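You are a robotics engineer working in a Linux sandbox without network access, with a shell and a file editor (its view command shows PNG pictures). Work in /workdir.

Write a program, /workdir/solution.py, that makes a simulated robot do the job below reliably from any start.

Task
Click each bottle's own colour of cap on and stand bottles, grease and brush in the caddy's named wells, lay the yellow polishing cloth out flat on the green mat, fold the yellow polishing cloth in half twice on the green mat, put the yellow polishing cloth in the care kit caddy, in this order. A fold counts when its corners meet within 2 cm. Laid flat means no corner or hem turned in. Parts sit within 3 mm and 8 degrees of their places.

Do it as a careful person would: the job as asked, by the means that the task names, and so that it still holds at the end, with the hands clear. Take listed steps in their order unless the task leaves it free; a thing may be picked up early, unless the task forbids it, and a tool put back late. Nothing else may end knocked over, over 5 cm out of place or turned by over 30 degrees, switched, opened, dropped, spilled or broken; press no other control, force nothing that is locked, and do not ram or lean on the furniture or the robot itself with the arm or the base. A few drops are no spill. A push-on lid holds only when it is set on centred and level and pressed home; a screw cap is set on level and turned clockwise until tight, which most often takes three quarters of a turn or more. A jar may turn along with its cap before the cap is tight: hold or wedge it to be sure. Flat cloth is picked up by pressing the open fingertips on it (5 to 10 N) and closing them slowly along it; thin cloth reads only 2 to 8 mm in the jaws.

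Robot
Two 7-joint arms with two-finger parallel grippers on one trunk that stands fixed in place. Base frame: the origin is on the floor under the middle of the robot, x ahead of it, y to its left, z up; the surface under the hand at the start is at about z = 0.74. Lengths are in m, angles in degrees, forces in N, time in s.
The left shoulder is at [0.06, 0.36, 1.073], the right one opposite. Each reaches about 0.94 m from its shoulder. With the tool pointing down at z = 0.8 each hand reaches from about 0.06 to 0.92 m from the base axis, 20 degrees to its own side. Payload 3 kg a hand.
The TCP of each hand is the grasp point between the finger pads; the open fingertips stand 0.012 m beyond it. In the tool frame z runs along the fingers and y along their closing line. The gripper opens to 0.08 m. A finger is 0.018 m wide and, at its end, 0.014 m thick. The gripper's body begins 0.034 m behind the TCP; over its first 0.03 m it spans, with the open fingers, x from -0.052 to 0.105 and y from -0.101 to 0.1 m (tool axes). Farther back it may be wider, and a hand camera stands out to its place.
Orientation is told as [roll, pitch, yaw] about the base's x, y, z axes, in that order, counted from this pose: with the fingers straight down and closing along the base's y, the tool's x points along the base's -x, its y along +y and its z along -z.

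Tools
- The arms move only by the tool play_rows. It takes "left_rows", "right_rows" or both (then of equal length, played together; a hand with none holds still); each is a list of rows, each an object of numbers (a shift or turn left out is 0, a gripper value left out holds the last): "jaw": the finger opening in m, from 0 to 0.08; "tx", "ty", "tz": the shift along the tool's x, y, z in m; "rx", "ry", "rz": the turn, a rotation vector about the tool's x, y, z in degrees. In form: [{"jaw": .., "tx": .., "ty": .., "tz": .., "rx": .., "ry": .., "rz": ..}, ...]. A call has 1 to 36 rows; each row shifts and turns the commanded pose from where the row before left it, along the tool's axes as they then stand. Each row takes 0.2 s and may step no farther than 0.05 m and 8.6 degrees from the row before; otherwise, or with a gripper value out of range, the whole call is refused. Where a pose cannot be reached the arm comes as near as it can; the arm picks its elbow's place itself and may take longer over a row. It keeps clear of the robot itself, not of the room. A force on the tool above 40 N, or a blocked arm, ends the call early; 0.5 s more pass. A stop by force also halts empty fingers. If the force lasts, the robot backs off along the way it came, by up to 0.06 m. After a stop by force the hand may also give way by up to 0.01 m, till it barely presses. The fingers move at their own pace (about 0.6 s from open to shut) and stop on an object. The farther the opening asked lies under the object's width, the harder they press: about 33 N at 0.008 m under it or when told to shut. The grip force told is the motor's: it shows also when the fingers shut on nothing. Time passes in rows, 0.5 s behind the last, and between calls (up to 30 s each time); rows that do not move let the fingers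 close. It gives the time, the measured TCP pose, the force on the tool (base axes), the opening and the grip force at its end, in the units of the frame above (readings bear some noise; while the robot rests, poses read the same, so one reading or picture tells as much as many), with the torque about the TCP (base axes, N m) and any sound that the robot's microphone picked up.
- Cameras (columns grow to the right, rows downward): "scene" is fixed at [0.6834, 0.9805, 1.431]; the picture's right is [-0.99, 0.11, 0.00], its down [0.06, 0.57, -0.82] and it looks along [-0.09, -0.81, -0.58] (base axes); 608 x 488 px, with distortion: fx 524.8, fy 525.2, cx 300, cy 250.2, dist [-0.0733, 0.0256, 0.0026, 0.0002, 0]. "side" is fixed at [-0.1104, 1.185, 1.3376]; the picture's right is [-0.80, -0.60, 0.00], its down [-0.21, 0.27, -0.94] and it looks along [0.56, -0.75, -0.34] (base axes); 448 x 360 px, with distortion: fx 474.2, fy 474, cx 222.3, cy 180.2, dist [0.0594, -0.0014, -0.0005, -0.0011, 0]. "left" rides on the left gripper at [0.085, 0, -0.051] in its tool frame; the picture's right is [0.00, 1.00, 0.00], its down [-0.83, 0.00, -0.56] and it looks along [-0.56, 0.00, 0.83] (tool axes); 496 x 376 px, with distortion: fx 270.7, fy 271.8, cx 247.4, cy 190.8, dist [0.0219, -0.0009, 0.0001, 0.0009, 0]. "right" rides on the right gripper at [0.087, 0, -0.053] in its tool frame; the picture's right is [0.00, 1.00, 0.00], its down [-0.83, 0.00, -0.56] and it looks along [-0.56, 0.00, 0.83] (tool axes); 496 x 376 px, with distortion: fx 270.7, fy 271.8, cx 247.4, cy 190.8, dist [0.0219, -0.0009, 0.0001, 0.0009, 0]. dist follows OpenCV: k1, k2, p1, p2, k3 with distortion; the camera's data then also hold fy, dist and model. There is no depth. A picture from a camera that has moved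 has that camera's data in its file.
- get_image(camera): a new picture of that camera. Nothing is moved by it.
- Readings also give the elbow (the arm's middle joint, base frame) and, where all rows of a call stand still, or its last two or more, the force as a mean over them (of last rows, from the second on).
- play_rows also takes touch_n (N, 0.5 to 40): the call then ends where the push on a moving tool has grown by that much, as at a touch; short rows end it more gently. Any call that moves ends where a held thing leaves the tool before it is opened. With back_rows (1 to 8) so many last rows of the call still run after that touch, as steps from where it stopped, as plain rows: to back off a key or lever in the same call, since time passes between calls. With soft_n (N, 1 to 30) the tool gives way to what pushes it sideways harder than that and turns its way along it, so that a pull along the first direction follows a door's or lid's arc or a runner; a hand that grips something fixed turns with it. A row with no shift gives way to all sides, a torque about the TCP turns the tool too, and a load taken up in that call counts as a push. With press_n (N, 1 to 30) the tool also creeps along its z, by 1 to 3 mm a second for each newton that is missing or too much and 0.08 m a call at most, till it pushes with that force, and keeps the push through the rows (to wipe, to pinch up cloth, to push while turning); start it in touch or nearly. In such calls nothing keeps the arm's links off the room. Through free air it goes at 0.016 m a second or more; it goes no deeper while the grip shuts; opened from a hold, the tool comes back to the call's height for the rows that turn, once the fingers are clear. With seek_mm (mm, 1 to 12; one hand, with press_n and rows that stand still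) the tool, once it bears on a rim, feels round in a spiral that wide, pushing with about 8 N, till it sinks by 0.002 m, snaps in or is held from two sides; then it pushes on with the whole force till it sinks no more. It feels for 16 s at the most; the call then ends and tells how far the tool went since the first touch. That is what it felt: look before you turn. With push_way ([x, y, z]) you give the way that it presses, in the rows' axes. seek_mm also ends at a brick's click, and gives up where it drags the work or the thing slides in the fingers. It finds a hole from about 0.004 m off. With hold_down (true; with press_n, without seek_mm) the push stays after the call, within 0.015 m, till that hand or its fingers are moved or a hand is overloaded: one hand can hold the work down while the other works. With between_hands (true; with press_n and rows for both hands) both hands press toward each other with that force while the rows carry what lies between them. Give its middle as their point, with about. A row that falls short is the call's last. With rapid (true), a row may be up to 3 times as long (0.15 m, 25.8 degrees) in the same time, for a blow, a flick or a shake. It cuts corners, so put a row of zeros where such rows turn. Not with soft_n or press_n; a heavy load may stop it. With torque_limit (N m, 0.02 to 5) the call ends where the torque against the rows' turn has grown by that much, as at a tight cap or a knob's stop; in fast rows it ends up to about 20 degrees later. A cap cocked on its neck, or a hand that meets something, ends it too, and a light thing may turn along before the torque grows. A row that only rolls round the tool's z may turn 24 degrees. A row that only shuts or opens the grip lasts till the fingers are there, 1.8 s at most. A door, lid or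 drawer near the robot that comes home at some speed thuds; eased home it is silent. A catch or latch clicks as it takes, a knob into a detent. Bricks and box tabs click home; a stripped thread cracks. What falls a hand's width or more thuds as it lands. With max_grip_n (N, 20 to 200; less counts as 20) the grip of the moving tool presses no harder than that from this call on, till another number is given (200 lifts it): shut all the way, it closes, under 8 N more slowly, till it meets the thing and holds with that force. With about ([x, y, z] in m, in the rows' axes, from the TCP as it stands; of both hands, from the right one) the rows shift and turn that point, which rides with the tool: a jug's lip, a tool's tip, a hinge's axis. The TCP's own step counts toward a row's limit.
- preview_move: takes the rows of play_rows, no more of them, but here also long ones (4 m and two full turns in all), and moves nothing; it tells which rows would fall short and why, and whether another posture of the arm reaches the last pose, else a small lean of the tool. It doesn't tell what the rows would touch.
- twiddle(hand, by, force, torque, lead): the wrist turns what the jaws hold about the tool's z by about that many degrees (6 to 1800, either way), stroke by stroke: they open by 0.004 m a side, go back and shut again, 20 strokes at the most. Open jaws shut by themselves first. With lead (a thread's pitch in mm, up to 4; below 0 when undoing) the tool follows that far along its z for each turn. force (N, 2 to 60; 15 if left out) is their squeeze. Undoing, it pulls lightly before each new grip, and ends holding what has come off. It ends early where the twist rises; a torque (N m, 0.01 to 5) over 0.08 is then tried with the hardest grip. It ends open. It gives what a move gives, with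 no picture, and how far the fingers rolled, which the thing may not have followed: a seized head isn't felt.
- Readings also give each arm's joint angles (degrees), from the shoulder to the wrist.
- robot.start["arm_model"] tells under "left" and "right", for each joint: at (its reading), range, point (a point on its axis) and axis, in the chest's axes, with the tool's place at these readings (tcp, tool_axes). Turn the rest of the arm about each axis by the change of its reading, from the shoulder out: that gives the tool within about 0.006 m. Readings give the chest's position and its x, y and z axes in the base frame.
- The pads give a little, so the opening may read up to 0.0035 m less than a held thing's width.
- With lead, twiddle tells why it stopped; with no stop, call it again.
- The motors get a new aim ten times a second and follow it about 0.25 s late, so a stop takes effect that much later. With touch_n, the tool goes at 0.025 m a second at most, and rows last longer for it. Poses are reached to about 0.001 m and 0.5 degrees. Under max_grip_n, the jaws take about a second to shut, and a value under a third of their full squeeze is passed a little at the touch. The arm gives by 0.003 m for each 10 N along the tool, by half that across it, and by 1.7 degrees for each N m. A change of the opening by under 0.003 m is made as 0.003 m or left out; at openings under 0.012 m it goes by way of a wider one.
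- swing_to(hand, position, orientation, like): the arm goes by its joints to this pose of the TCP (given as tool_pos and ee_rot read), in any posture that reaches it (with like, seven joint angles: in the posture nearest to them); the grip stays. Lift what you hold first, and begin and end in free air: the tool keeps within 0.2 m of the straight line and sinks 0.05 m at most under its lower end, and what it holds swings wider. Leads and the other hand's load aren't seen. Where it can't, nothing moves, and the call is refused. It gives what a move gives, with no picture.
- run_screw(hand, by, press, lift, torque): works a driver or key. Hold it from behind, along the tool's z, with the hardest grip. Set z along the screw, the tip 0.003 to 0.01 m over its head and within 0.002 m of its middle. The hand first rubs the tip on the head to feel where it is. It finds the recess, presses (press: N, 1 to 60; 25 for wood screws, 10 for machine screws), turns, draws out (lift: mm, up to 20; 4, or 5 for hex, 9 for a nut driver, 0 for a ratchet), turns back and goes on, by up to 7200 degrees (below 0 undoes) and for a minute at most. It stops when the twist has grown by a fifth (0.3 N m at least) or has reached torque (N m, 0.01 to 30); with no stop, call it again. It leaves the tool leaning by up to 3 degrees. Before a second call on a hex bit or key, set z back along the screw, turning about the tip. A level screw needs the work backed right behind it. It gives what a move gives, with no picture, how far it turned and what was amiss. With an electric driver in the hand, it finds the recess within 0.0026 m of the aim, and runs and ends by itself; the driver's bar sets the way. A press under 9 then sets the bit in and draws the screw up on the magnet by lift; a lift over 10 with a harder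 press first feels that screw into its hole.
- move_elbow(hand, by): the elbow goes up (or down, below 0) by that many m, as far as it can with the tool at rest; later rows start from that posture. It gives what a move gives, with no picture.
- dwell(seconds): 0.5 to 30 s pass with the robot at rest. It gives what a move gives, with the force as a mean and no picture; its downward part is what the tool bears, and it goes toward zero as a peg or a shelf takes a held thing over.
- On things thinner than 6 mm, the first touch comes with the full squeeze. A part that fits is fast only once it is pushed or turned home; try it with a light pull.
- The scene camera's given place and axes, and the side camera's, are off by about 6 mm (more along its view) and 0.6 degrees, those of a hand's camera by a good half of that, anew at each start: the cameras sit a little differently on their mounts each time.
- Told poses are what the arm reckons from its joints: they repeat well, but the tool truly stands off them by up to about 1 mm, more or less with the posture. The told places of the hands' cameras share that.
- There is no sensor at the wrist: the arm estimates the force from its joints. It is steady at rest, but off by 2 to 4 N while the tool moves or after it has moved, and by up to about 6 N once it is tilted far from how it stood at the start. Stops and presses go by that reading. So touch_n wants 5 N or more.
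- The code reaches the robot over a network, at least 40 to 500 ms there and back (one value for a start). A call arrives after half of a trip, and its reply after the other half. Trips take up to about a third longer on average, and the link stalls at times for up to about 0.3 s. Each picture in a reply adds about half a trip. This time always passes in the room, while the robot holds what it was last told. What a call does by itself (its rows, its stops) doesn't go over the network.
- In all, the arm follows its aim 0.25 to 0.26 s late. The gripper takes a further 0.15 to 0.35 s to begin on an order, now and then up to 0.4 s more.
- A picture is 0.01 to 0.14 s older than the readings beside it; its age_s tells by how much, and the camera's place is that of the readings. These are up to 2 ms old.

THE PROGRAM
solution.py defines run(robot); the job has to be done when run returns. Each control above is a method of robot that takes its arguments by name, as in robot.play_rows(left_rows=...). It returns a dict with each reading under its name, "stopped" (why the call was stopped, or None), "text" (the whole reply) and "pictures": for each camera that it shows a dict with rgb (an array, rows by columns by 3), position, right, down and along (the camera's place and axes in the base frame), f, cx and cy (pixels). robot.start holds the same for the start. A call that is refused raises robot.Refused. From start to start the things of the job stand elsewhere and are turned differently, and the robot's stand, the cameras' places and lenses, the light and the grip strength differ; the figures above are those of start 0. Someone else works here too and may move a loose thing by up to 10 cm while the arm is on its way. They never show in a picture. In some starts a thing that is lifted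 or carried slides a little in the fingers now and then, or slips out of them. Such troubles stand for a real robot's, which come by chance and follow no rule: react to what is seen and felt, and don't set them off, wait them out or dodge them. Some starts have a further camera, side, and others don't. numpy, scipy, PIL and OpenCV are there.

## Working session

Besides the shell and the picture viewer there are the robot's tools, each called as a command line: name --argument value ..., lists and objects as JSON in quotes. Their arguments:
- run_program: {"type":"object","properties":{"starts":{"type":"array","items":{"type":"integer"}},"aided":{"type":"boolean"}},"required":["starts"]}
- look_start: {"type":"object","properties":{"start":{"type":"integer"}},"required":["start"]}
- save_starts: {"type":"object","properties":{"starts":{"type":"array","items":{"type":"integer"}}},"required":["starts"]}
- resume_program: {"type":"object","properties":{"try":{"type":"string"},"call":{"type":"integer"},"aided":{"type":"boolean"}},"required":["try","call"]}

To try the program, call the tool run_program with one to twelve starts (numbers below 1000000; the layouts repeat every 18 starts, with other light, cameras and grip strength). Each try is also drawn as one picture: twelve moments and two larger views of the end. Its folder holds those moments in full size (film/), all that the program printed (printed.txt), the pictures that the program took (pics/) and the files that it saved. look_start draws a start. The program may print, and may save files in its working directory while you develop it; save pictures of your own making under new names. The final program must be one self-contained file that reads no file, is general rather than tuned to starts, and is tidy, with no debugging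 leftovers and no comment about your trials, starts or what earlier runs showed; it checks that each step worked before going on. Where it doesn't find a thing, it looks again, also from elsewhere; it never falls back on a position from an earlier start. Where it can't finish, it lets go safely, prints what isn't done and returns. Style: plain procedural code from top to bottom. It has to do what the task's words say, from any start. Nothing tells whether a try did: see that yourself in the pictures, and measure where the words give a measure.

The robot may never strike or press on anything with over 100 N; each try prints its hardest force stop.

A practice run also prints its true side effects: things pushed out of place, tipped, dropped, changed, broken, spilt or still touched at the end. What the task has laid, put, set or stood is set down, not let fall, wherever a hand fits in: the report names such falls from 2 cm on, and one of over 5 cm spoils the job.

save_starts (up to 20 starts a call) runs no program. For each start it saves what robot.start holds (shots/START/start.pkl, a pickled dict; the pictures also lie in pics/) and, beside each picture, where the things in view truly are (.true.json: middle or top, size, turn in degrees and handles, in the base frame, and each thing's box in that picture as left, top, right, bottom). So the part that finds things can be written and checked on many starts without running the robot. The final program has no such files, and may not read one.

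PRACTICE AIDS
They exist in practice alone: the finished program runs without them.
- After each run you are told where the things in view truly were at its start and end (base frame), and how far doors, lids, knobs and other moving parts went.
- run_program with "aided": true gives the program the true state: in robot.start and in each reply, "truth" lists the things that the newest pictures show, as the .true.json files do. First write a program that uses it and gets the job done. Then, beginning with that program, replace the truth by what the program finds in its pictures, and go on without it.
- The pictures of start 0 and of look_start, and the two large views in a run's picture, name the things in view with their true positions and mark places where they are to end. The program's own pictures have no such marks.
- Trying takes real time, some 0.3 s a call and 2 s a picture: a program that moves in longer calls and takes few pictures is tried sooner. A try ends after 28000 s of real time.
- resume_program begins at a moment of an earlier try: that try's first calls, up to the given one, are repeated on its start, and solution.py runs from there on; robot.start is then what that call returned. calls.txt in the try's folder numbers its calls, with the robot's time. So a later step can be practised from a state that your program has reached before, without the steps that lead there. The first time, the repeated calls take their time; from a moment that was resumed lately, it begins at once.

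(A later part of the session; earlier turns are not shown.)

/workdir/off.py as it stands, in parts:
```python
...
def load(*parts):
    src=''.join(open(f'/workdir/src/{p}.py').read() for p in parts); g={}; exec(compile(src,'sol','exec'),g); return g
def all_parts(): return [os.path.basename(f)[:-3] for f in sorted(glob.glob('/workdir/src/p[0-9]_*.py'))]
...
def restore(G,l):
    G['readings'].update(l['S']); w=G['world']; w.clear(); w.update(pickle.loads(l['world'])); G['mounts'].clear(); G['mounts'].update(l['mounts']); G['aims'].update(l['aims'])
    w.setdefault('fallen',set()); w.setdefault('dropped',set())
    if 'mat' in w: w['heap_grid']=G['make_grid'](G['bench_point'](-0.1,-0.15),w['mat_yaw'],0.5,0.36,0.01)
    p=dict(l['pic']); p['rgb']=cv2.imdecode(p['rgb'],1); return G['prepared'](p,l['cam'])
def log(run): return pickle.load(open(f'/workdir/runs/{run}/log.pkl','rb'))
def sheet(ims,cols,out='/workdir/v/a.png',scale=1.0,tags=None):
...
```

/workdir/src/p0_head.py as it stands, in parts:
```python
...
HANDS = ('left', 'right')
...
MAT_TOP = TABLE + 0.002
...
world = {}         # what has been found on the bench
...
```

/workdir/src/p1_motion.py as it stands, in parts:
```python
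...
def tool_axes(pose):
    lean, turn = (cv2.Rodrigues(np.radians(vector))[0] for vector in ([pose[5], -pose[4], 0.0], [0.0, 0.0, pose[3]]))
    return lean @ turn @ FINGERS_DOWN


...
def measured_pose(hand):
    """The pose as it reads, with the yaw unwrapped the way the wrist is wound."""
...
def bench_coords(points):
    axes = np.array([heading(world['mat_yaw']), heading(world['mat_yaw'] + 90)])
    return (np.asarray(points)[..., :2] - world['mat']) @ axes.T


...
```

```bash
cd /workdir && cat > t77.py <<'E'
from off import *
G=load(*all_parts()); globals().update(G)
ims=[];tags=[]
for run,ks in (('074_start69',(45,46,47,48)),('074_start62',(43,44,47,48))):
    L=log(run)
    for k in ks:
        v=restore(G,L[k]); ims.append(v['rgb']); tags.append(f"{run} {k} t={L[k]['S']['t']:.0f}")
        print(run,k,L[k]['cam'],[bench_coords(measured_pose(h)).round(3) for h in HANDS])
sheet(ims,4,tags=tags)
E
python3 t77.py; cat t76.py | head -30; cat src/dev.py | head -110
```

```text
074_start69 45 scene [array([-0.035,  0.082]), array([-0.262, -0.027])]
074_start69 46 left [array([-0.092, -0.066]), array([-0.502, -0.196])]
074_start69 47 right [array([-0.264,  0.232]), array([-0.191, -0.175])]
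074_start69 48 left [array([ 0.055, -0.105]), array([-0.191, -0.174])]
074_start62 43 scene [array([-0.153,  0.061]), array([-0.206, -0.14 ])]
074_start62 44 left [array([-0.09 , -0.005]), array([-0.228, -0.163])]
074_start62 47 scene [array([-0.213,  0.097]), array([-0.204, -0.159])]
074_start62 48 left [array([-0.098, -0.037]), array([-0.549, -0.267])]
from off import *
import sys,re
G=load(*all_parts()); globals().update(G)
def tc(l):
    t=[t for t in l['truth'] or [] if t['name']=='yellow polishing cloth']; return np.array(t[0]['own_corners']) if t else None
rows=[]
for run in sorted(r for r in os.listdir('runs') if r[:3] in sys.argv[1].split(',')):
    try: L=log(run)
    except Exception: continue
    for k,l in enumerate(L):
        if 'see_cloth' in l['by'] and tc(l) is not None and len(pickle.loads(l['world']).get('spines',[]))==2:
            v=restore(G,l); cl=find_cloth(v); C=tc(l)
            if not cl or not cl['whole']: continue
            g3=max(1000*np.linalg.norm(a-b) for a,b in itertools.combinations(C,2)); g2=max(1000*distance(a,b) for a,b in itertools.combinations(C,2)); r=rectangle(cl['outline'])
            rows.append((in_tray(cl),g3,'%s-%s#%d %d/%d e%.0f %.1fx%.1f f%.3f'%(run[1:3],run[9:],k,g3,g2,1000*np.linalg.norm(corner_gap(cl)),1000*r[2],1000*r[3],cl['area']/r[2]/r[3])))
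for tray in (False,True):
    R=[r[2] for r in sorted(rows) if r[0]==tray]; print('tray' if tray else 'mat')
    for i in range(0,len(R),3): print(' | '.join(x.ljust(42) for x in R[i:i+3]))


# ---- development only
import sys, pickle, time, traceback, functools
LOG=[]; CALLS=[]; TRUTH=[]; DEPTH=[0]
_call=call
def call(control, **a):
    r=_call(control, **a)
    if r.get('truth'): TRUTH[:]=r['truth']
    if control=='get_image':
        p=dict(r['pictures'][a['camera']]); p['rgb']=cv2.imencode('.png',p['rgb'])[1]
        LOG.append(dict(cam=a['camera'],pic=p,truth=r.get('truth'),S={k:v for k,v in readings.items() if k not in('pictures','text','truth')},
                        world=pickle.dumps({k:v for k,v in world.items() if k!='heap_grid'}),mounts=dict(mounts),aims=dict(aims),by=[f.name for f in traceback.extract_stack()[-7:-2]]))
    else:
        CALLS.append(dict(control=control,a={k:(v if not k.endswith('_rows') else len(v)) for k,v in a.items()},S={k:v for k,v in readings.items() if k not in('pictures','truth','arm_model')},aims=dict(aims),by=[f.name for f in traceback.extract_stack()[-7:-1]],n=len(LOG)))
        extra=[l[:150] for l in r['text'].split('\n') if not l.startswith(('stops so far','hardest press','left_','right_','chest','t:','left joints','right joints')) and 'as much as was asked' not in l]
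        if extra: print('  '*DEPTH[0]+'!',r['t'],extra)
    return r
def short(x):
    if isinstance(x,np.ndarray): return str(np.round(x,4).tolist()) if x.size<13 else 'arr'
    if isinstance(x,dict): return ('cloth(%.4f,%s,%s)'%(x['area'],x['whole'],[(np.round(bench_coords(c['at']),3).tolist(),round(c['quality'],2)) for c in x['corners']]) if 'outline' in x else 'corner(%s,%.2f)'%(np.round(bench_coords(x['at']),3).tolist(),x['quality']) if 'quality' in x else '{'+','.join(f'{k}:{short(v)}' for k,v in x.items())+'}' if len(x)<8 else 'dict')
    if isinstance(x,(tuple,list,set)): return '('+','.join(short(v) for v in list(x)[:8])+')'
    if isinstance(x,(float,np.floating)): return '%.4f'%x
    return 'fn' if callable(x) else str(x)
def traced(name):
    f=globals()[name]
    def g(*a,**k):
        print('  '*DEPTH[0]+name,short(a),'t',readings.get('t'),'#%d'%len(LOG)); DEPTH[0]+=1
        try: r=f(*a,**k)
        finally: DEPTH[0]-=1
        if r is not None: print('  '*DEPTH[0]+' ->',short(r))
        return r
    globals()[name]=g
def traced1(name):
    f=globals()[name]
    def g(*a,**k):
        r=f(*a,**k); print('  '*DEPTH[0]+name,short(a),'->',short(r),'t',readings.get('t'),'#%d'%len(LOG)); return r
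    globals()[name]=g
def traced0(name):
    f=globals()[name]
    def g(*a,**k):
        print('  '*DEPTH[0]+'C|',name); DEPTH[0]+=1
        try: return f(*a,**k)
        finally: DEPTH[0]-=1
    globals()[name]=g
for n in 'search calibrate pick shift set_down click_cap stand_in_well into_well recover'.split(): traced(n)
for n in 'lower note_things'.split(): traced1(n)
for n in 'lay_by_corner take_head smooth_corner lay_by_side fold_once fold_twice stow_cloth even_layers'.split(): traced0(n)
def bc(p): return np.round([*bench_coords(p),p[2]-MAT_TOP],3).tolist()
def true_cloth():
    t=[t for t in TRUTH if t['name']=='yellow polishing cloth']
    return (np.array(t[0]['own_corners']),t[0]['lies_open']) if t else (None,None)
def say(*a): print('  '*DEPTH[0]+'C|',*a)
_see=see_cloth
def see_cloth(*a):
    cl=_see(*a); C,o=true_cloth()
    if readings['t']>TMAX: raise SystemError('time')
    if C is not None:
        ids=lambda p:min((round(distance(p,c)*1000),k) for k,c in enumerate(C))
        r=rectangle(cl['outline']); T=np.array([t['at'] for t in box_tips(cl)]); g=[round(1000*float(np.linalg.norm(a-b))) for a,b in itertools.combinations(C,2)]
        if len(world['spines'])==2:
            ax=np.array([heading(a) for a in world['spines']]); o_=np.argsort(-C[:,2]); more='gap %d est %s top-down %s'%(max(g),(1000*np.r_[np.linalg.norm(corner_gap(cl)),ax@corner_gap(cl)]).round().astype(int).tolist(),[(1000*np.r_[ax@(c[:2]-C[:,:2].mean(0)),c[2]-MAT_TOP]).round().astype(int).tolist() for c in C[o_]])
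        elif world['spines']: more='gaps %s'%sorted(g)[:2]
        elif cl['area']>0.97*SIDE**2 and not world['pinched']:
            Q=square_corners(cl); P=np.array([q['at'] for q in Q]); B=bench_coords(cl['outline'])
            more='min %d u %d v %d..%d %s %s'%(1000*np.linalg.norm(P-np.roll(P,1,0),axis=1).min(),1000*B[:,0].min(),1000*B[:,1].min(),1000*B[:,1].max(),' '.join('%sc%d:%d/%d/%d'%('*'*just_held(q),ids(q['at'])[1],1000*q['short'],ids(q['at'])[0],1000*(C[ids(q['at'])[1],2]-MAT_TOP)) for q in Q),'OPEN'*bool(lies_open(cl)))
        else: more='hems '+' '.join('%.1f%s'%(f,'TF'[max(ids(e['at'])[0] for e in ends)>12]) for f,ends in whole_hems(cl))
        say('see #%d t%.0f open %.2f area %.2f %.0fx%.0f'%(len(LOG)-1,readings['t'],o,cl['area']/SIDE**2,1000*r[2],1000*r[3]),more)
    return cl
TMAX=2000
_see0=_see
def held(tag):
    look('scene'); C,o=true_cloth()
    if C is not None: say(tag,'#%d'%(len(LOG)-1),*['%s w%.1f %s'%(h[0],1000*width(h),' '.join('c%d%s'%(k,(1000*(c-measured(h)[0])@measured(h)[1]).round().astype(int).tolist()) for k,c in enumerate(C) if np.linalg.norm(c-measured(h)[0])<0.06)) for h in sorted(world['pinched'])])
_pinch=pinch
def pinch(*a,**k):
    try: return _pinch(*a,**k)
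    finally:
        if PICS: [look(h) for h in a[0]]
        held('pinch')
_plan=plan_sweep
def plan_sweep(sk,places):
    s=_plan(sk,places)
    if s: say('sweep span %.3f base %s way %.0f line %.0f L%s R%s gap %.3f'%(s['span'],bench_coords(s['base']).round(2),s['way']-world['mat_yaw'],s['line']-world['mat_yaw'],s['left'].astype(int),s['right'].astype(int),min(arms_gap(station(s,*p)) for p in places)))
    return s
PICS=False
def report(tag,cam='scene'):
    look(cam); C,_=true_cloth(); ax=np.array([heading(world['spines'][-1]),heading(world['spines'][-1]+90)])
    if C is not None: say(tag,'#%d'%(len(LOG)-1),[(1000*np.r_[ax@(c[:2]-C[0,:2]),c[2]-MAT_TOP]).round().astype(int).tolist() for c in C],'gaps',[round(1000*float(np.linalg.norm(a-b))) for a,b in itertools.combinations(C,2)])
_again=spot_again
def spot_again(view,corner,eye):
    p=_again(view,corner,eye); C,_=true_cloth(); ax=np.array([corner['inward'],heading(angle_of(corner['inward'])+90)])
    if C is not None: say('again',view['camera'],'#%d'%(len(LOG)-1),'moved',(1000*ax@(p-corner['at'])).round(),'true',[(1000*np.r_[ax@(c[:2]-p),c[2]-MAT_TOP]).round().tolist() for c in C if distance(c,p)<0.03])
    return p
def resumed(r):
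    global robot
    robot=r; st=pickle.loads(STATE); readings.update(st['S']); readings.update(r.start); world.update(st['world']); world['pinched']=set(world['pinched']); world.setdefault('leading',[]); world.setdefault('snaps',0); world.setdefault('laid by',None); world.setdefault('spines',[]); world.setdefault('strokes',0); world.setdefault('missed',[]); mounts.update(st['mounts'])
    world['heap_grid']=make_grid(bench_point(-0.1,-0.15),world['mat_yaw'],0.5,0.36,0.01)
    aims.update({h:measured_pose(h) for h in HANDS})
    for h in HANDS:
        if h not in mounts: calibrate(h)
    exec(RESUME)
STATE=None
_run=run
def run(r):
    out=sys.stdout; sys.stdout=open('out.txt','w',buffering=1)
    try: (resumed if STATE else _run)(r)
    except Exception: traceback.print_exc(file=sys.stdout); print(traceback.format_exc()[-300:],file=out)
    finally: print(mounts); pickle.dump(LOG,open('log.pkl','wb')); pickle.dump(CALLS,open('calls.pkl','wb'))
```

View /workdir/v/a.png

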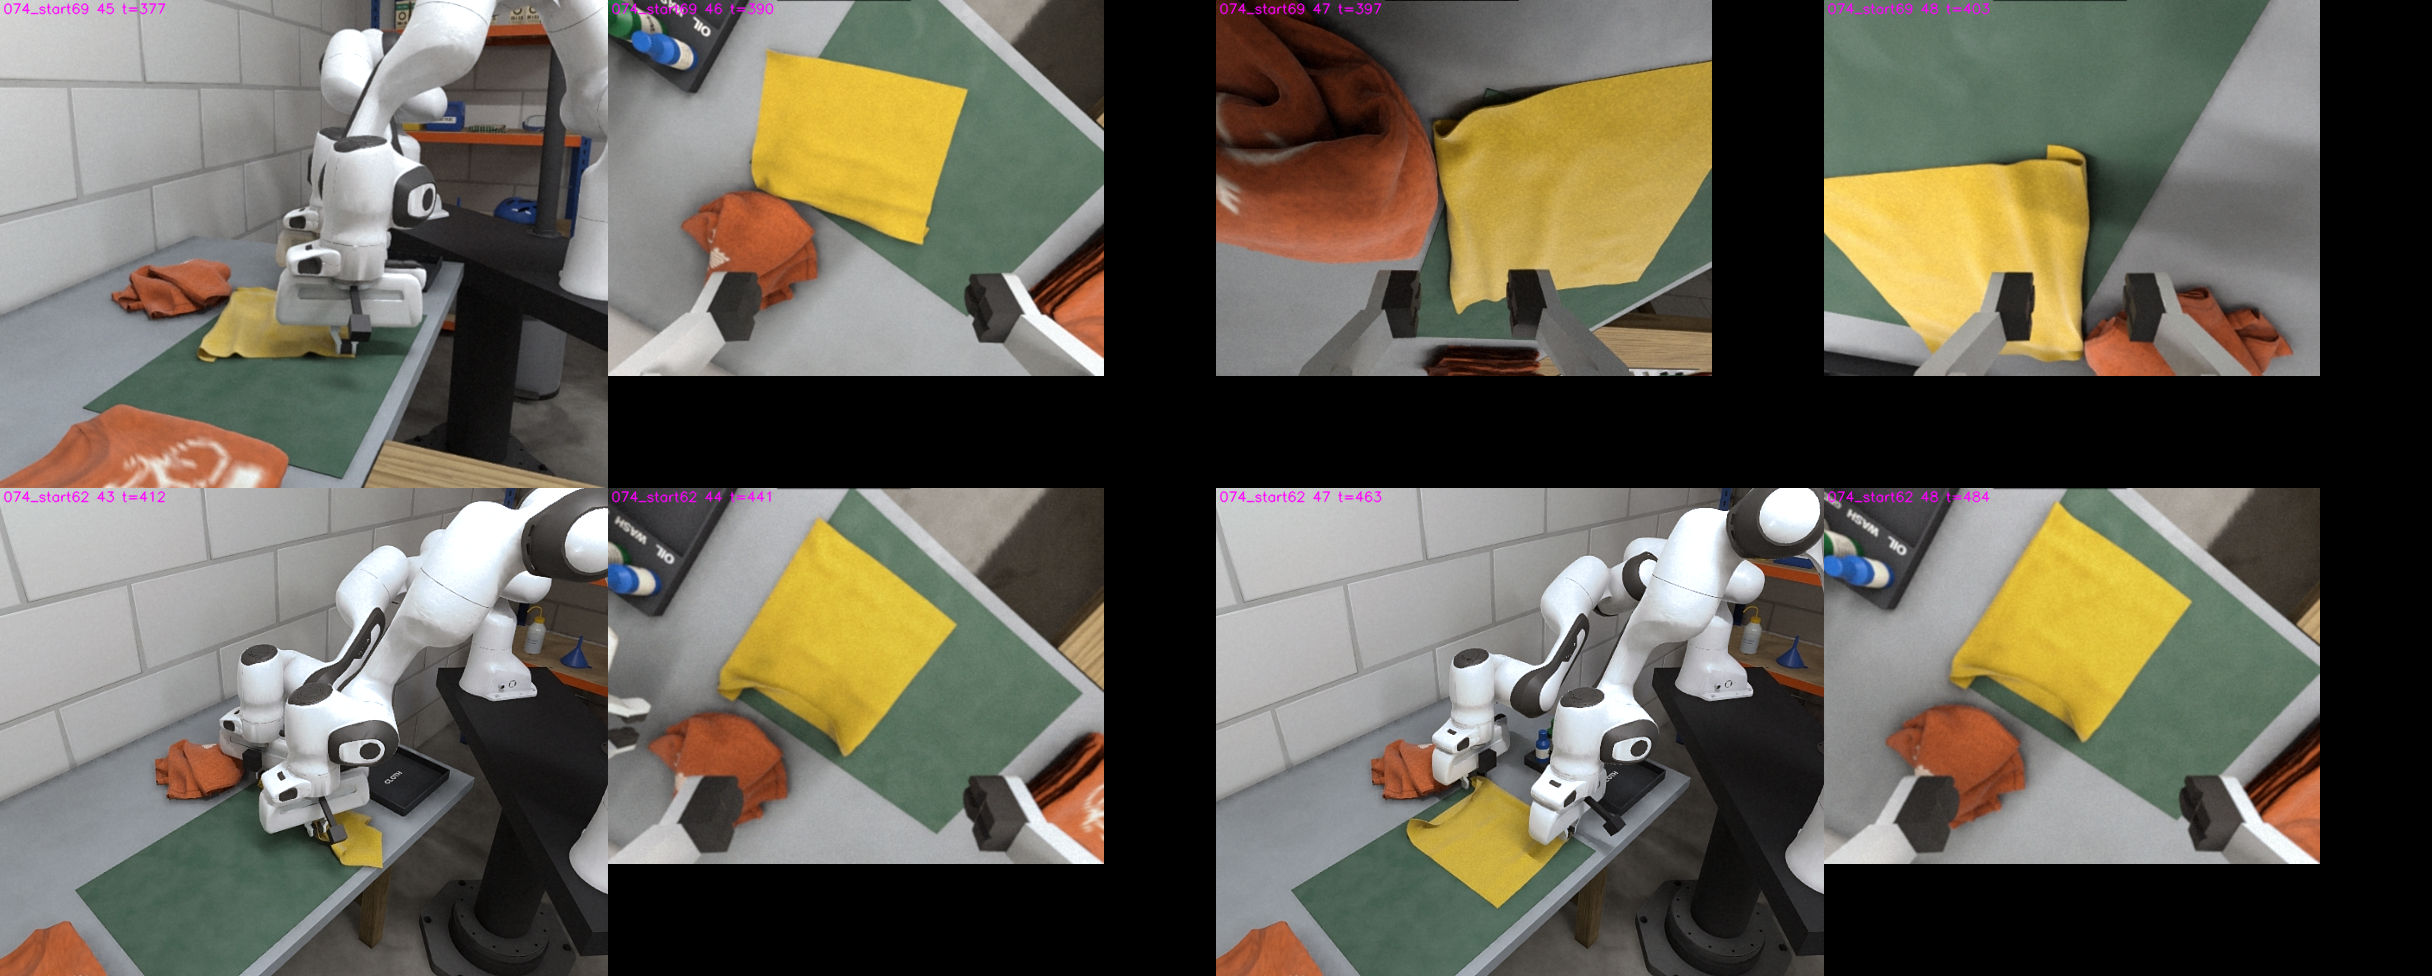

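```bash
cd /workdir && cat > t78.py <<'E'
from off import *
import sys
G=load(*all_parts()); globals().update(G)
rows=[]
for run in sorted(r for r in os.listdir('runs') if r[:3] in sys.argv[1].split(',')):
    try: L=log(run); Cs=pickle.load(open(f'runs/{run}/calls.pkl','rb'))
    except Exception: continue
    for i,c in enumerate(Cs):
        if c['by'][-1:]==['pinch'] or 'pinch' in c['by'][-2:]:
            if 'press_n' in c['a'] or 'touch_n' in c['a']:
                if 'touch_n' not in c['a']: continue
                l=L[c['n']-1]; restore(G,l); pts=world['heap_grid'][world['heaps']['orange']>0]
                nxt=Cs[i+1] if i+1<len(Cs) else c
                for h in HANDS:
                    if h+'_rows' in c['a']:
                        p=c['aims'][h]; j=c['S'][h+'_width']; ax=tool_axes(p)
                        tips=[p[:2]+s*(j/2+0.007)*ax[:2,1] for s in(-1,1)]
                        g=min(np.linalg.norm(pts-t,axis=1).min() for t in tips) if len(pts) else 1
                        if g<0.07: rows.append((g,run[:3],run[9:],c['n'],h,bench_coords(p).round(3).tolist(),[b for b in c['by'] if b.startswith(('lay_','take_','fold_','stow'))],'z%.0f'%(1000*(c['S'][h+'_tool_pos'][2]-MAT_TOP)),'w%.1f'%(1000*nxt['S'][h+'_width']),(nxt['S'].get('stopped') or '')[:30]))
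for r in sorted(rows): print('%.3f'%r[0],*r[1:])
E
python3 t78.py 070,071,072,073,074 | head -70
```

```text
0.003 070 26 94 right [-0.193, -0.18] ['take_head'] z24 w1.0 
0.003 074 69 57 right [-0.223, 0.036] ['lay_by_hem'] z22 w4.1 
0.005 070 31 89 right [-0.152, -0.145] ['take_head'] z24 w2.1 
0.005 074 69 75 right [-0.221, -0.102] ['lay_by_hem'] z22 w2.7 
0.005 074 69 49 right [-0.192, -0.178] ['lay_by_hem'] z23 w2.9 
0.005 074 69 53 right [-0.226, 0.051] ['lay_by_hem'] z22 w3.1 
0.005 070 31 79 right [-0.143, -0.144] ['take_head'] z24 w2.1 
0.008 074 69 89 right [-0.208, -0.108] ['lay_by_hem'] z23 w2.0 
0.008 074 62 65 right [-0.198, -0.159] ['lay_by_hem'] z22 w1.9 
0.009 070 26 87 right [-0.202, -0.162] ['lay_by_hem', 'lay_by_hem'] z23 w2.0 
0.009 074 62 74 right [-0.204, -0.152] ['take_head'] z24 w1.5 
0.011 074 69 60 right [-0.21, -0.148] ['lay_by_corner'] z23 w2.4 
0.011 072 47 90 right [-0.208, -0.166] ['lay_by_hem'] z22 w2.3 
0.013 071 14 50 right [-0.211, -0.165] ['lay_by_hem'] z23 w5.3 
0.014 070 26 91 right [-0.195, -0.172] ['lay_by_hem', 'lay_by_hem'] z23 w2.0 
0.015 072 46 40 right [-0.229, -0.194] ['lay_by_hem'] z22 w2.0 
0.016 074 69 128 right [-0.211, -0.113] ['lay_by_hem'] z25 w5.0 
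0.018 070 26 74 right [-0.219, -0.162] ['lay_by_hem', 'lay_by_hem'] z23 w3.0 
0.019 070 26 67 right [-0.191, -0.141] ['take_head'] z24 w3.2 
0.019 072 48 85 right [-0.218, -0.164] ['lay_by_hem'] z22 w7.8 
0.020 070 26 61 right [-0.198, -0.148] ['take_head'] z25 w2.0 
0.020 074 62 80 right [-0.215, -0.154] ['lay_by_corner'] z24 w4.3 
0.020 070 18 48 right [-0.213, -0.149] ['lay_by_hem', 'lay_by_hem'] z24 w2.4 
0.021 071 13 47 right [-0.167, -0.155] ['lay_by_hem'] z23 w2.4 
0.021 074 62 58 right [-0.208, -0.14] ['take_head'] z25 w1.9 
0.022 070 28 66 right [-0.214, -0.153] ['lay_by_hem', 'lay_by_hem'] z25 w3.0 
0.023 074 62 47 right [-0.209, -0.159] ['lay_by_hem'] z24 w40.6 stopped in row 11 (right hand)
0.023 070 26 58 right [-0.197, -0.139] ['lay_by_hem', 'lay_by_hem'] z25 w2.0 
0.023 070 20 56 right [-0.203, -0.142] ['take_head'] z24 w2.3 
0.024 074 68 49 right [-0.219, -0.169] ['lay_by_corner'] z23 w3.3 
0.025 071 34 56 right [-0.199, -0.142] ['take_head'] z24 w2.7 
0.025 070 26 101 right [-0.193, -0.141] ['take_head'] z23 w2.7 
0.026 070 20 70 right [-0.197, -0.137] ['take_head'] z25 w2.0 
0.027 072 52 54 right [-0.198, -0.139] ['lay_by_hem'] z23 w5.4 
0.027 074 58 41 right [-0.218, -0.149] ['lay_by_hem'] z23 w2.0 
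0.027 070 28 49 right [-0.23, -0.144] ['take_head'] z21 w2.7 
0.028 074 67 93 right [-0.07, -0.159] ['lay_by_hem'] z23 w2.7 
0.029 071 34 63 right [-0.216, -0.153] ['lay_by_hem'] z24 w2.7 
0.029 070 27 68 right [-0.213, -0.15] ['lay_by_hem', 'lay_by_hem'] z23 w2.5 
0.030 074 62 51 right [-0.213, -0.151] ['lay_by_hem'] z25 w29.1 stopped in row 14 (right hand)
0.032 070 20 50 right [-0.214, -0.149] ['lay_by_hem', 'lay_by_hem'] z24 w3.1 
0.032 074 61 49 right [-0.229, -0.161] ['lay_by_hem'] z23 w2.2 
0.034 072 44 70 right [-0.218, -0.153] ['take_head'] z24 w3.0 
0.035 070 20 63 right [-0.218, -0.138] ['lay_by_hem', 'lay_by_hem'] z22 w0.0 
0.036 071 11 74 left [-0.15, -0.107] ['stow_cloth'] z24 w12.6 
0.036 072 52 58 right [-0.2, -0.13] ['lay_by_hem'] z24 w3.8 
0.036 072 52 46 right [-0.213, -0.144] ['lay_by_hem'] z24 w6.1 
0.036 070 28 40 right [-0.23, -0.129] ['lay_by_hem', 'lay_by_hem'] z22 w2.3 
0.037 072 41 66 right [-0.232, -0.138] ['lay_by_hem'] z22 w2.5 
0.037 071 12 75 left [-0.166, -0.122] ['stow_cloth'] z23 w5.9 
0.038 071 13 51 right [-0.146, -0.139] ['lay_by_hem'] z24 w3.8 
0.038 072 40 59 right [-0.229, -0.155] ['lay_by_hem'] z22 w3.0 
0.039 072 40 52 right [-0.207, -0.136] ['take_head'] z25 w2.8 
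0.040 074 61 57 right [-0.249, -0.158] ['lay_by_hem'] z24 w2.6 
0.041 071 15 77 left [-0.174, -0.118] ['stow_cloth'] z24 w12.4 
0.041 074 61 71 right [-0.24, -0.152] ['take_head'] z23 w3.2 
0.043 072 45 80 right [-0.211, -0.145] ['lay_by_hem'] z23 w42.8 stopped in row 11 (right hand)
0.044 074 61 103 right [-0.207, -0.148] ['lay_by_hem'] z25 w1.9 
0.046 072 45 85 right [-0.212, -0.142] ['lay_by_hem'] z24 w48.7 stopped in row 12 (right hand)
0.047 070 20 86 right [-0.207, -0.12] ['lay_by_hem', 'lay_by_hem'] z23 w2.3 
0.051 070 24 41 right [-0.208, -0.133] ['lay_by_hem', 'lay_by_hem'] z25 w3.0 
0.053 072 47 80 left [-0.093, -0.118] ['lay_by_hem'] z24 w2.3 
0.055 070 31 53 right [-0.048, -0.125] ['lay_by_hem', 'lay_by_hem'] z23 w2.4 
0.055 072 49 54 right [-0.145, -0.133] ['lay_by_hem'] z23 w1.7 
0.055 071 13 80 right [-0.135, -0.092] ['stow_cloth'] z24 w4.9 
0.056 070 25 44 right [-0.253, -0.136] ['take_head'] z22 w6.9 
0.058 071 29 86 left [-0.196, -0.097] ['fold_once'] z23 w40.5 stopped in row 8 (left hand): 
0.058 070 18 95 right [-0.214, -0.114] ['lay_by_hem', 'lay_by_hem'] z24 w2.0 
0.059 074 61 42 right [-0.265, -0.153] ['take_head'] z21 w2.6 
0.061 070 25 50 right [-0.253, -0.128] ['take_head'] z23 w2.3 
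```

```bash
cd /workdir && cat src/exp12.py src/exp11.py; grep -h "C| see\|C| fold\|C| stow\|C| even" runs/074_start{61,62,67,55}/out.txt | grep -A1 "fold_twice" | grep see | cut -c1-230; python3 t44.py 074_start61:66,85,104+074_start67:66,84,102 3 1.0 2>&1 | tail -3; cat t44.py
```

```text
TMAX=1400
_cs=cloth_step
def cloth_step():
    done=_cs()
    if done: say('DONE t%.0f'%readings['t'])
    return done
_pc=pack_cloth
def pack_cloth():
    try: _pc()
    except SystemError as e: print('END',e); make_safe()
traced('stand_up')


TMAX=900
RNG=[]; DROPS=[]
def tr(name):
    t=[t for t in TRUTH if name in t['name'].lower() and 'cap' not in t['name'] and 'well' not in t['name']]
    return t[0] if t else None
_iw=into_well
def into_well(hand,name):
    if not RNG:
        RNG.append(np.random.default_rng(int(1e4*abs(robot.start['left_tool_pos'][0]+robot.start['right_tool_pos'][1])))); r=RNG[0]
        DROPS.extend([['brush','grease'],['grease','wash'],['brush','oil'],['grease','oil']][r.integers(4)])
    if name in DROPS:
        DROPS.remove(name); r=RNG[0]; p=aims[hand].copy(); p[:2]+=r.uniform(0,0.25)*(well_place(name)[0][:2]-p[:2]); p[2]=TABLE+r.uniform(0.12,0.16)+0.07*(name in BOTTLES)
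        q=tilted(p[:3],p[3],r.choice([-1,1])*r.uniform(20,35))+[0,0,0,0,*r.uniform(10,25)*r.choice([-1,1])*heading(p[3]+90)]
        if not can_reach(hand,q): q=reaching(hand,p[:3],p[3],35*heading(bearing(hand,p)))
        move(hand,reaching(hand,p[:3],p[3]),q); set_jaws([hand],0.08); call('dwell',seconds=1.0); move(hand,reaching(hand,p[:3],p[3])); look('scene'); print('DROP',name,tr(name))
        raise Trouble('dropped')
    return _iw(hand,name)
_hf=has_fallen
def has_fallen(name):
    if readings['t']>TMAX-200: raise SystemError('time')
    f=_hf(name); t=tr(name); p=world['parts'].get(name)
    print('  '*DEPTH[0]+'F|',name,'#%d t%.0f'%(len(LOG)-1,readings['t']),f,p and (bench_coords(p[0]).round(3).tolist(),round(p[1]%360)),t and ('off %.0f'%(1000*distance(p[0],t['centre'])) if p else '', 'tilt',t['tilt'],'yaw',t['yaw'],'z',t['centre'][2]))
    return f
_fa=fit_attitude
def fit_attitude(views,name,near,reach):
    f=_fa(views,name,near,reach); print('  '*DEPTH[0]+' att',len(views),'%.2f'%f[0],bench_coords(f[1]).round(3),f[2],f[3]); return f
traced('stand_up')
def pack_cloth(): look('scene'); print('RIGID DONE',readings['t'])
C| see #66 t735 open 0.28 area 0.29 154x153 gap 27 est [29, 22, -19] top-down [[6, -8, 10], [-13, 12, 9], [6, -5, 5], [2, 1, 1]]
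C| see #101 t1128 open 0.28 area 0.29 152x149 gap 23 est [20, 14, -14] top-down [[4, -6, 9], [6, -4, 4], [-11, 10, 2], [1, -2, 1]]
C| see #31 t202 open 0.29 area 0.29 231x143 hems 
C| see #70 t678 open 0.27 area 0.28 156x142 gap 22 est [30, -19, 24] top-down [[0, 8, 13], [-6, 8, 10], [7, -10, 9], [-1, -7, 7]]
C| see #102 t1059 open 0.28 area 0.28 153x148 gap 26 est [19, 13, -13] top-down [[-11, 11, 10], [1, -4, 8], [7, -6, 4], [2, 0, 1]]
C| see #62 t590 open 0.28 area 0.28 150x149 gap 18 est [21, 15, -15] top-down [[-9, 7, 7], [4, -6, 6], [4, -4, 4], [0, 2, 1]]
C| see #81 t816 open 0.27 area 0.28 150x146 gap 32 est [11, -4, 10] top-down [[-5, 15, 21], [-6, -1, 5], [3, -7, 3], [8, -6, 1]]
# zoomed crops round the cloth with true corners: t44.py 064:4,8 cols zoom
from off import *
import sys
G=load(*all_parts()); globals().update(G)
ims=[];tags=[]
for spec in sys.argv[1].split('+'):
    run,ks=spec.split(':'); run=[r for r in os.listdir('runs') if r.startswith(run)][-1]; L=log(run)
    for k in map(int,ks.split(',')):
        v=restore(G,L[k]); m=v['yellow']>0.5; b=blobs(m,50)
        c=b[0].mean(0) if b else np.array([240,190]); R=int(sys.argv[4]) if len(sys.argv)>4 else 90; z=float(sys.argv[3])
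        M=np.array([[z,0,z*(R-c[0])],[0,z,z*(R-c[1])]]); im=cv2.warpAffine(np.clip(v['rgb']*1.3,0,255).astype(np.uint8),M,(int(2*R*z),)*2,flags=cv2.INTER_CUBIC)
        t=[t for t in L[k]['truth'] or [] if t['name']=='yellow polishing cloth']
        if t:
            for i,p in enumerate(project(v,np.array(t[0]['own_corners']))):
                q=tuple((M@[*p,1]).astype(int).tolist()); cv2.circle(im,q,3,(255,0,0),-1); cv2.putText(im,str(i),q,0,0.6,(255,255,255),1)
        ims.append(im); tags.append('%s %d'%(run[:3],k))
sheet(ims,int(sys.argv[2]),tags=tags,scale=1)
```

```bash
cd /workdir && for r in runs/07[0-4]_*; do grep -H "C| see.* min " $r/out.txt 2>/dev/null | grep -v OPEN | awk -v r=${r#runs/} '{for(i=1;i<=NF;i++) if($i=="min"){m=$(i+1);u=$(i+3);split($(i+5),v,"\\.\\."); if(m>266 && (u<-232||v[1]<-174||v[2]>174)) print r,$(i-7),$(i-6),$(i-4),"min",m,"u",u,"v",v[1],v[2]}}'; done
```

```text
070_start18 #92 t937 0.98 min 273 u -238 v -131 150
070_start19 #80 t785 0.97 min 267 u -236 v -148 142
070_start20 #79 t680 0.97 min 270 u -233 v -136 151
070_start22 #56 t520 0.97 min 272 u -239 v -125 158
070_start24 #76 t732 0.96 min 267 u -233 v -159 120
070_start25 #60 t494 0.96 min 267 u -235 v -127 151
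070_start25 #65 t551 0.96 min 269 u -236 v -120 156
070_start25 #70 t604 0.95 min 267 u -236 v -120 156
070_start25 #75 t656 0.98 min 273 u -235 v -130 150
070_start25 #81 t715 0.98 min 271 u -240 v -138 139
070_start25 #96 t864 0.98 min 270 u -243 v -140 142
070_start25 #101 t925 0.98 min 272 u -246 v -143 145
070_start25 #106 t976 0.96 min 267 u -247 v -129 147
070_start27 #65 t619 0.99 min 270 u -294 v -169 164
070_start27 #70 t675 0.98 min 269 u -251 v -138 155
071_start16 #51 t519 0.98 min 271 u -270 v -170 147
071_start29 #60 t514 0.99 min 274 u -248 v -143 150
071_start30 #86 t720 1.00 min 274 u -208 v -124 179
071_start30 #91 t756 1.00 min 274 u -208 v -124 179
072_start40 #71 t676 0.98 min 275 u -248 v -133 160
072_start42 #52 t488 0.99 min 269 u -242 v -145 137
072_start45 #77 t723 0.99 min 269 u -273 v -160 164
072_start45 #82 t764 0.98 min 268 u -275 v -161 163
072_start45 #86 t803 0.98 min 269 u -302 v -198 110
072_start52 #83 t831 0.99 min 274 u -236 v -131 151
074_start61 #90 t1074 0.97 min 269 u -265 v -163 151
074_start61 #95 t1131 0.96 min 268 u -262 v -161 145
074_start61 #100 t1194 0.97 min 273 u -261 v -167 139
074_start61 #106 t1263 0.98 min 268 u -242 v -155 133
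074_start67 #49 t424 0.97 min 271 u -223 v -118 176
074_start69 #72 t723 0.98 min 271 u -233 v -137 148
```

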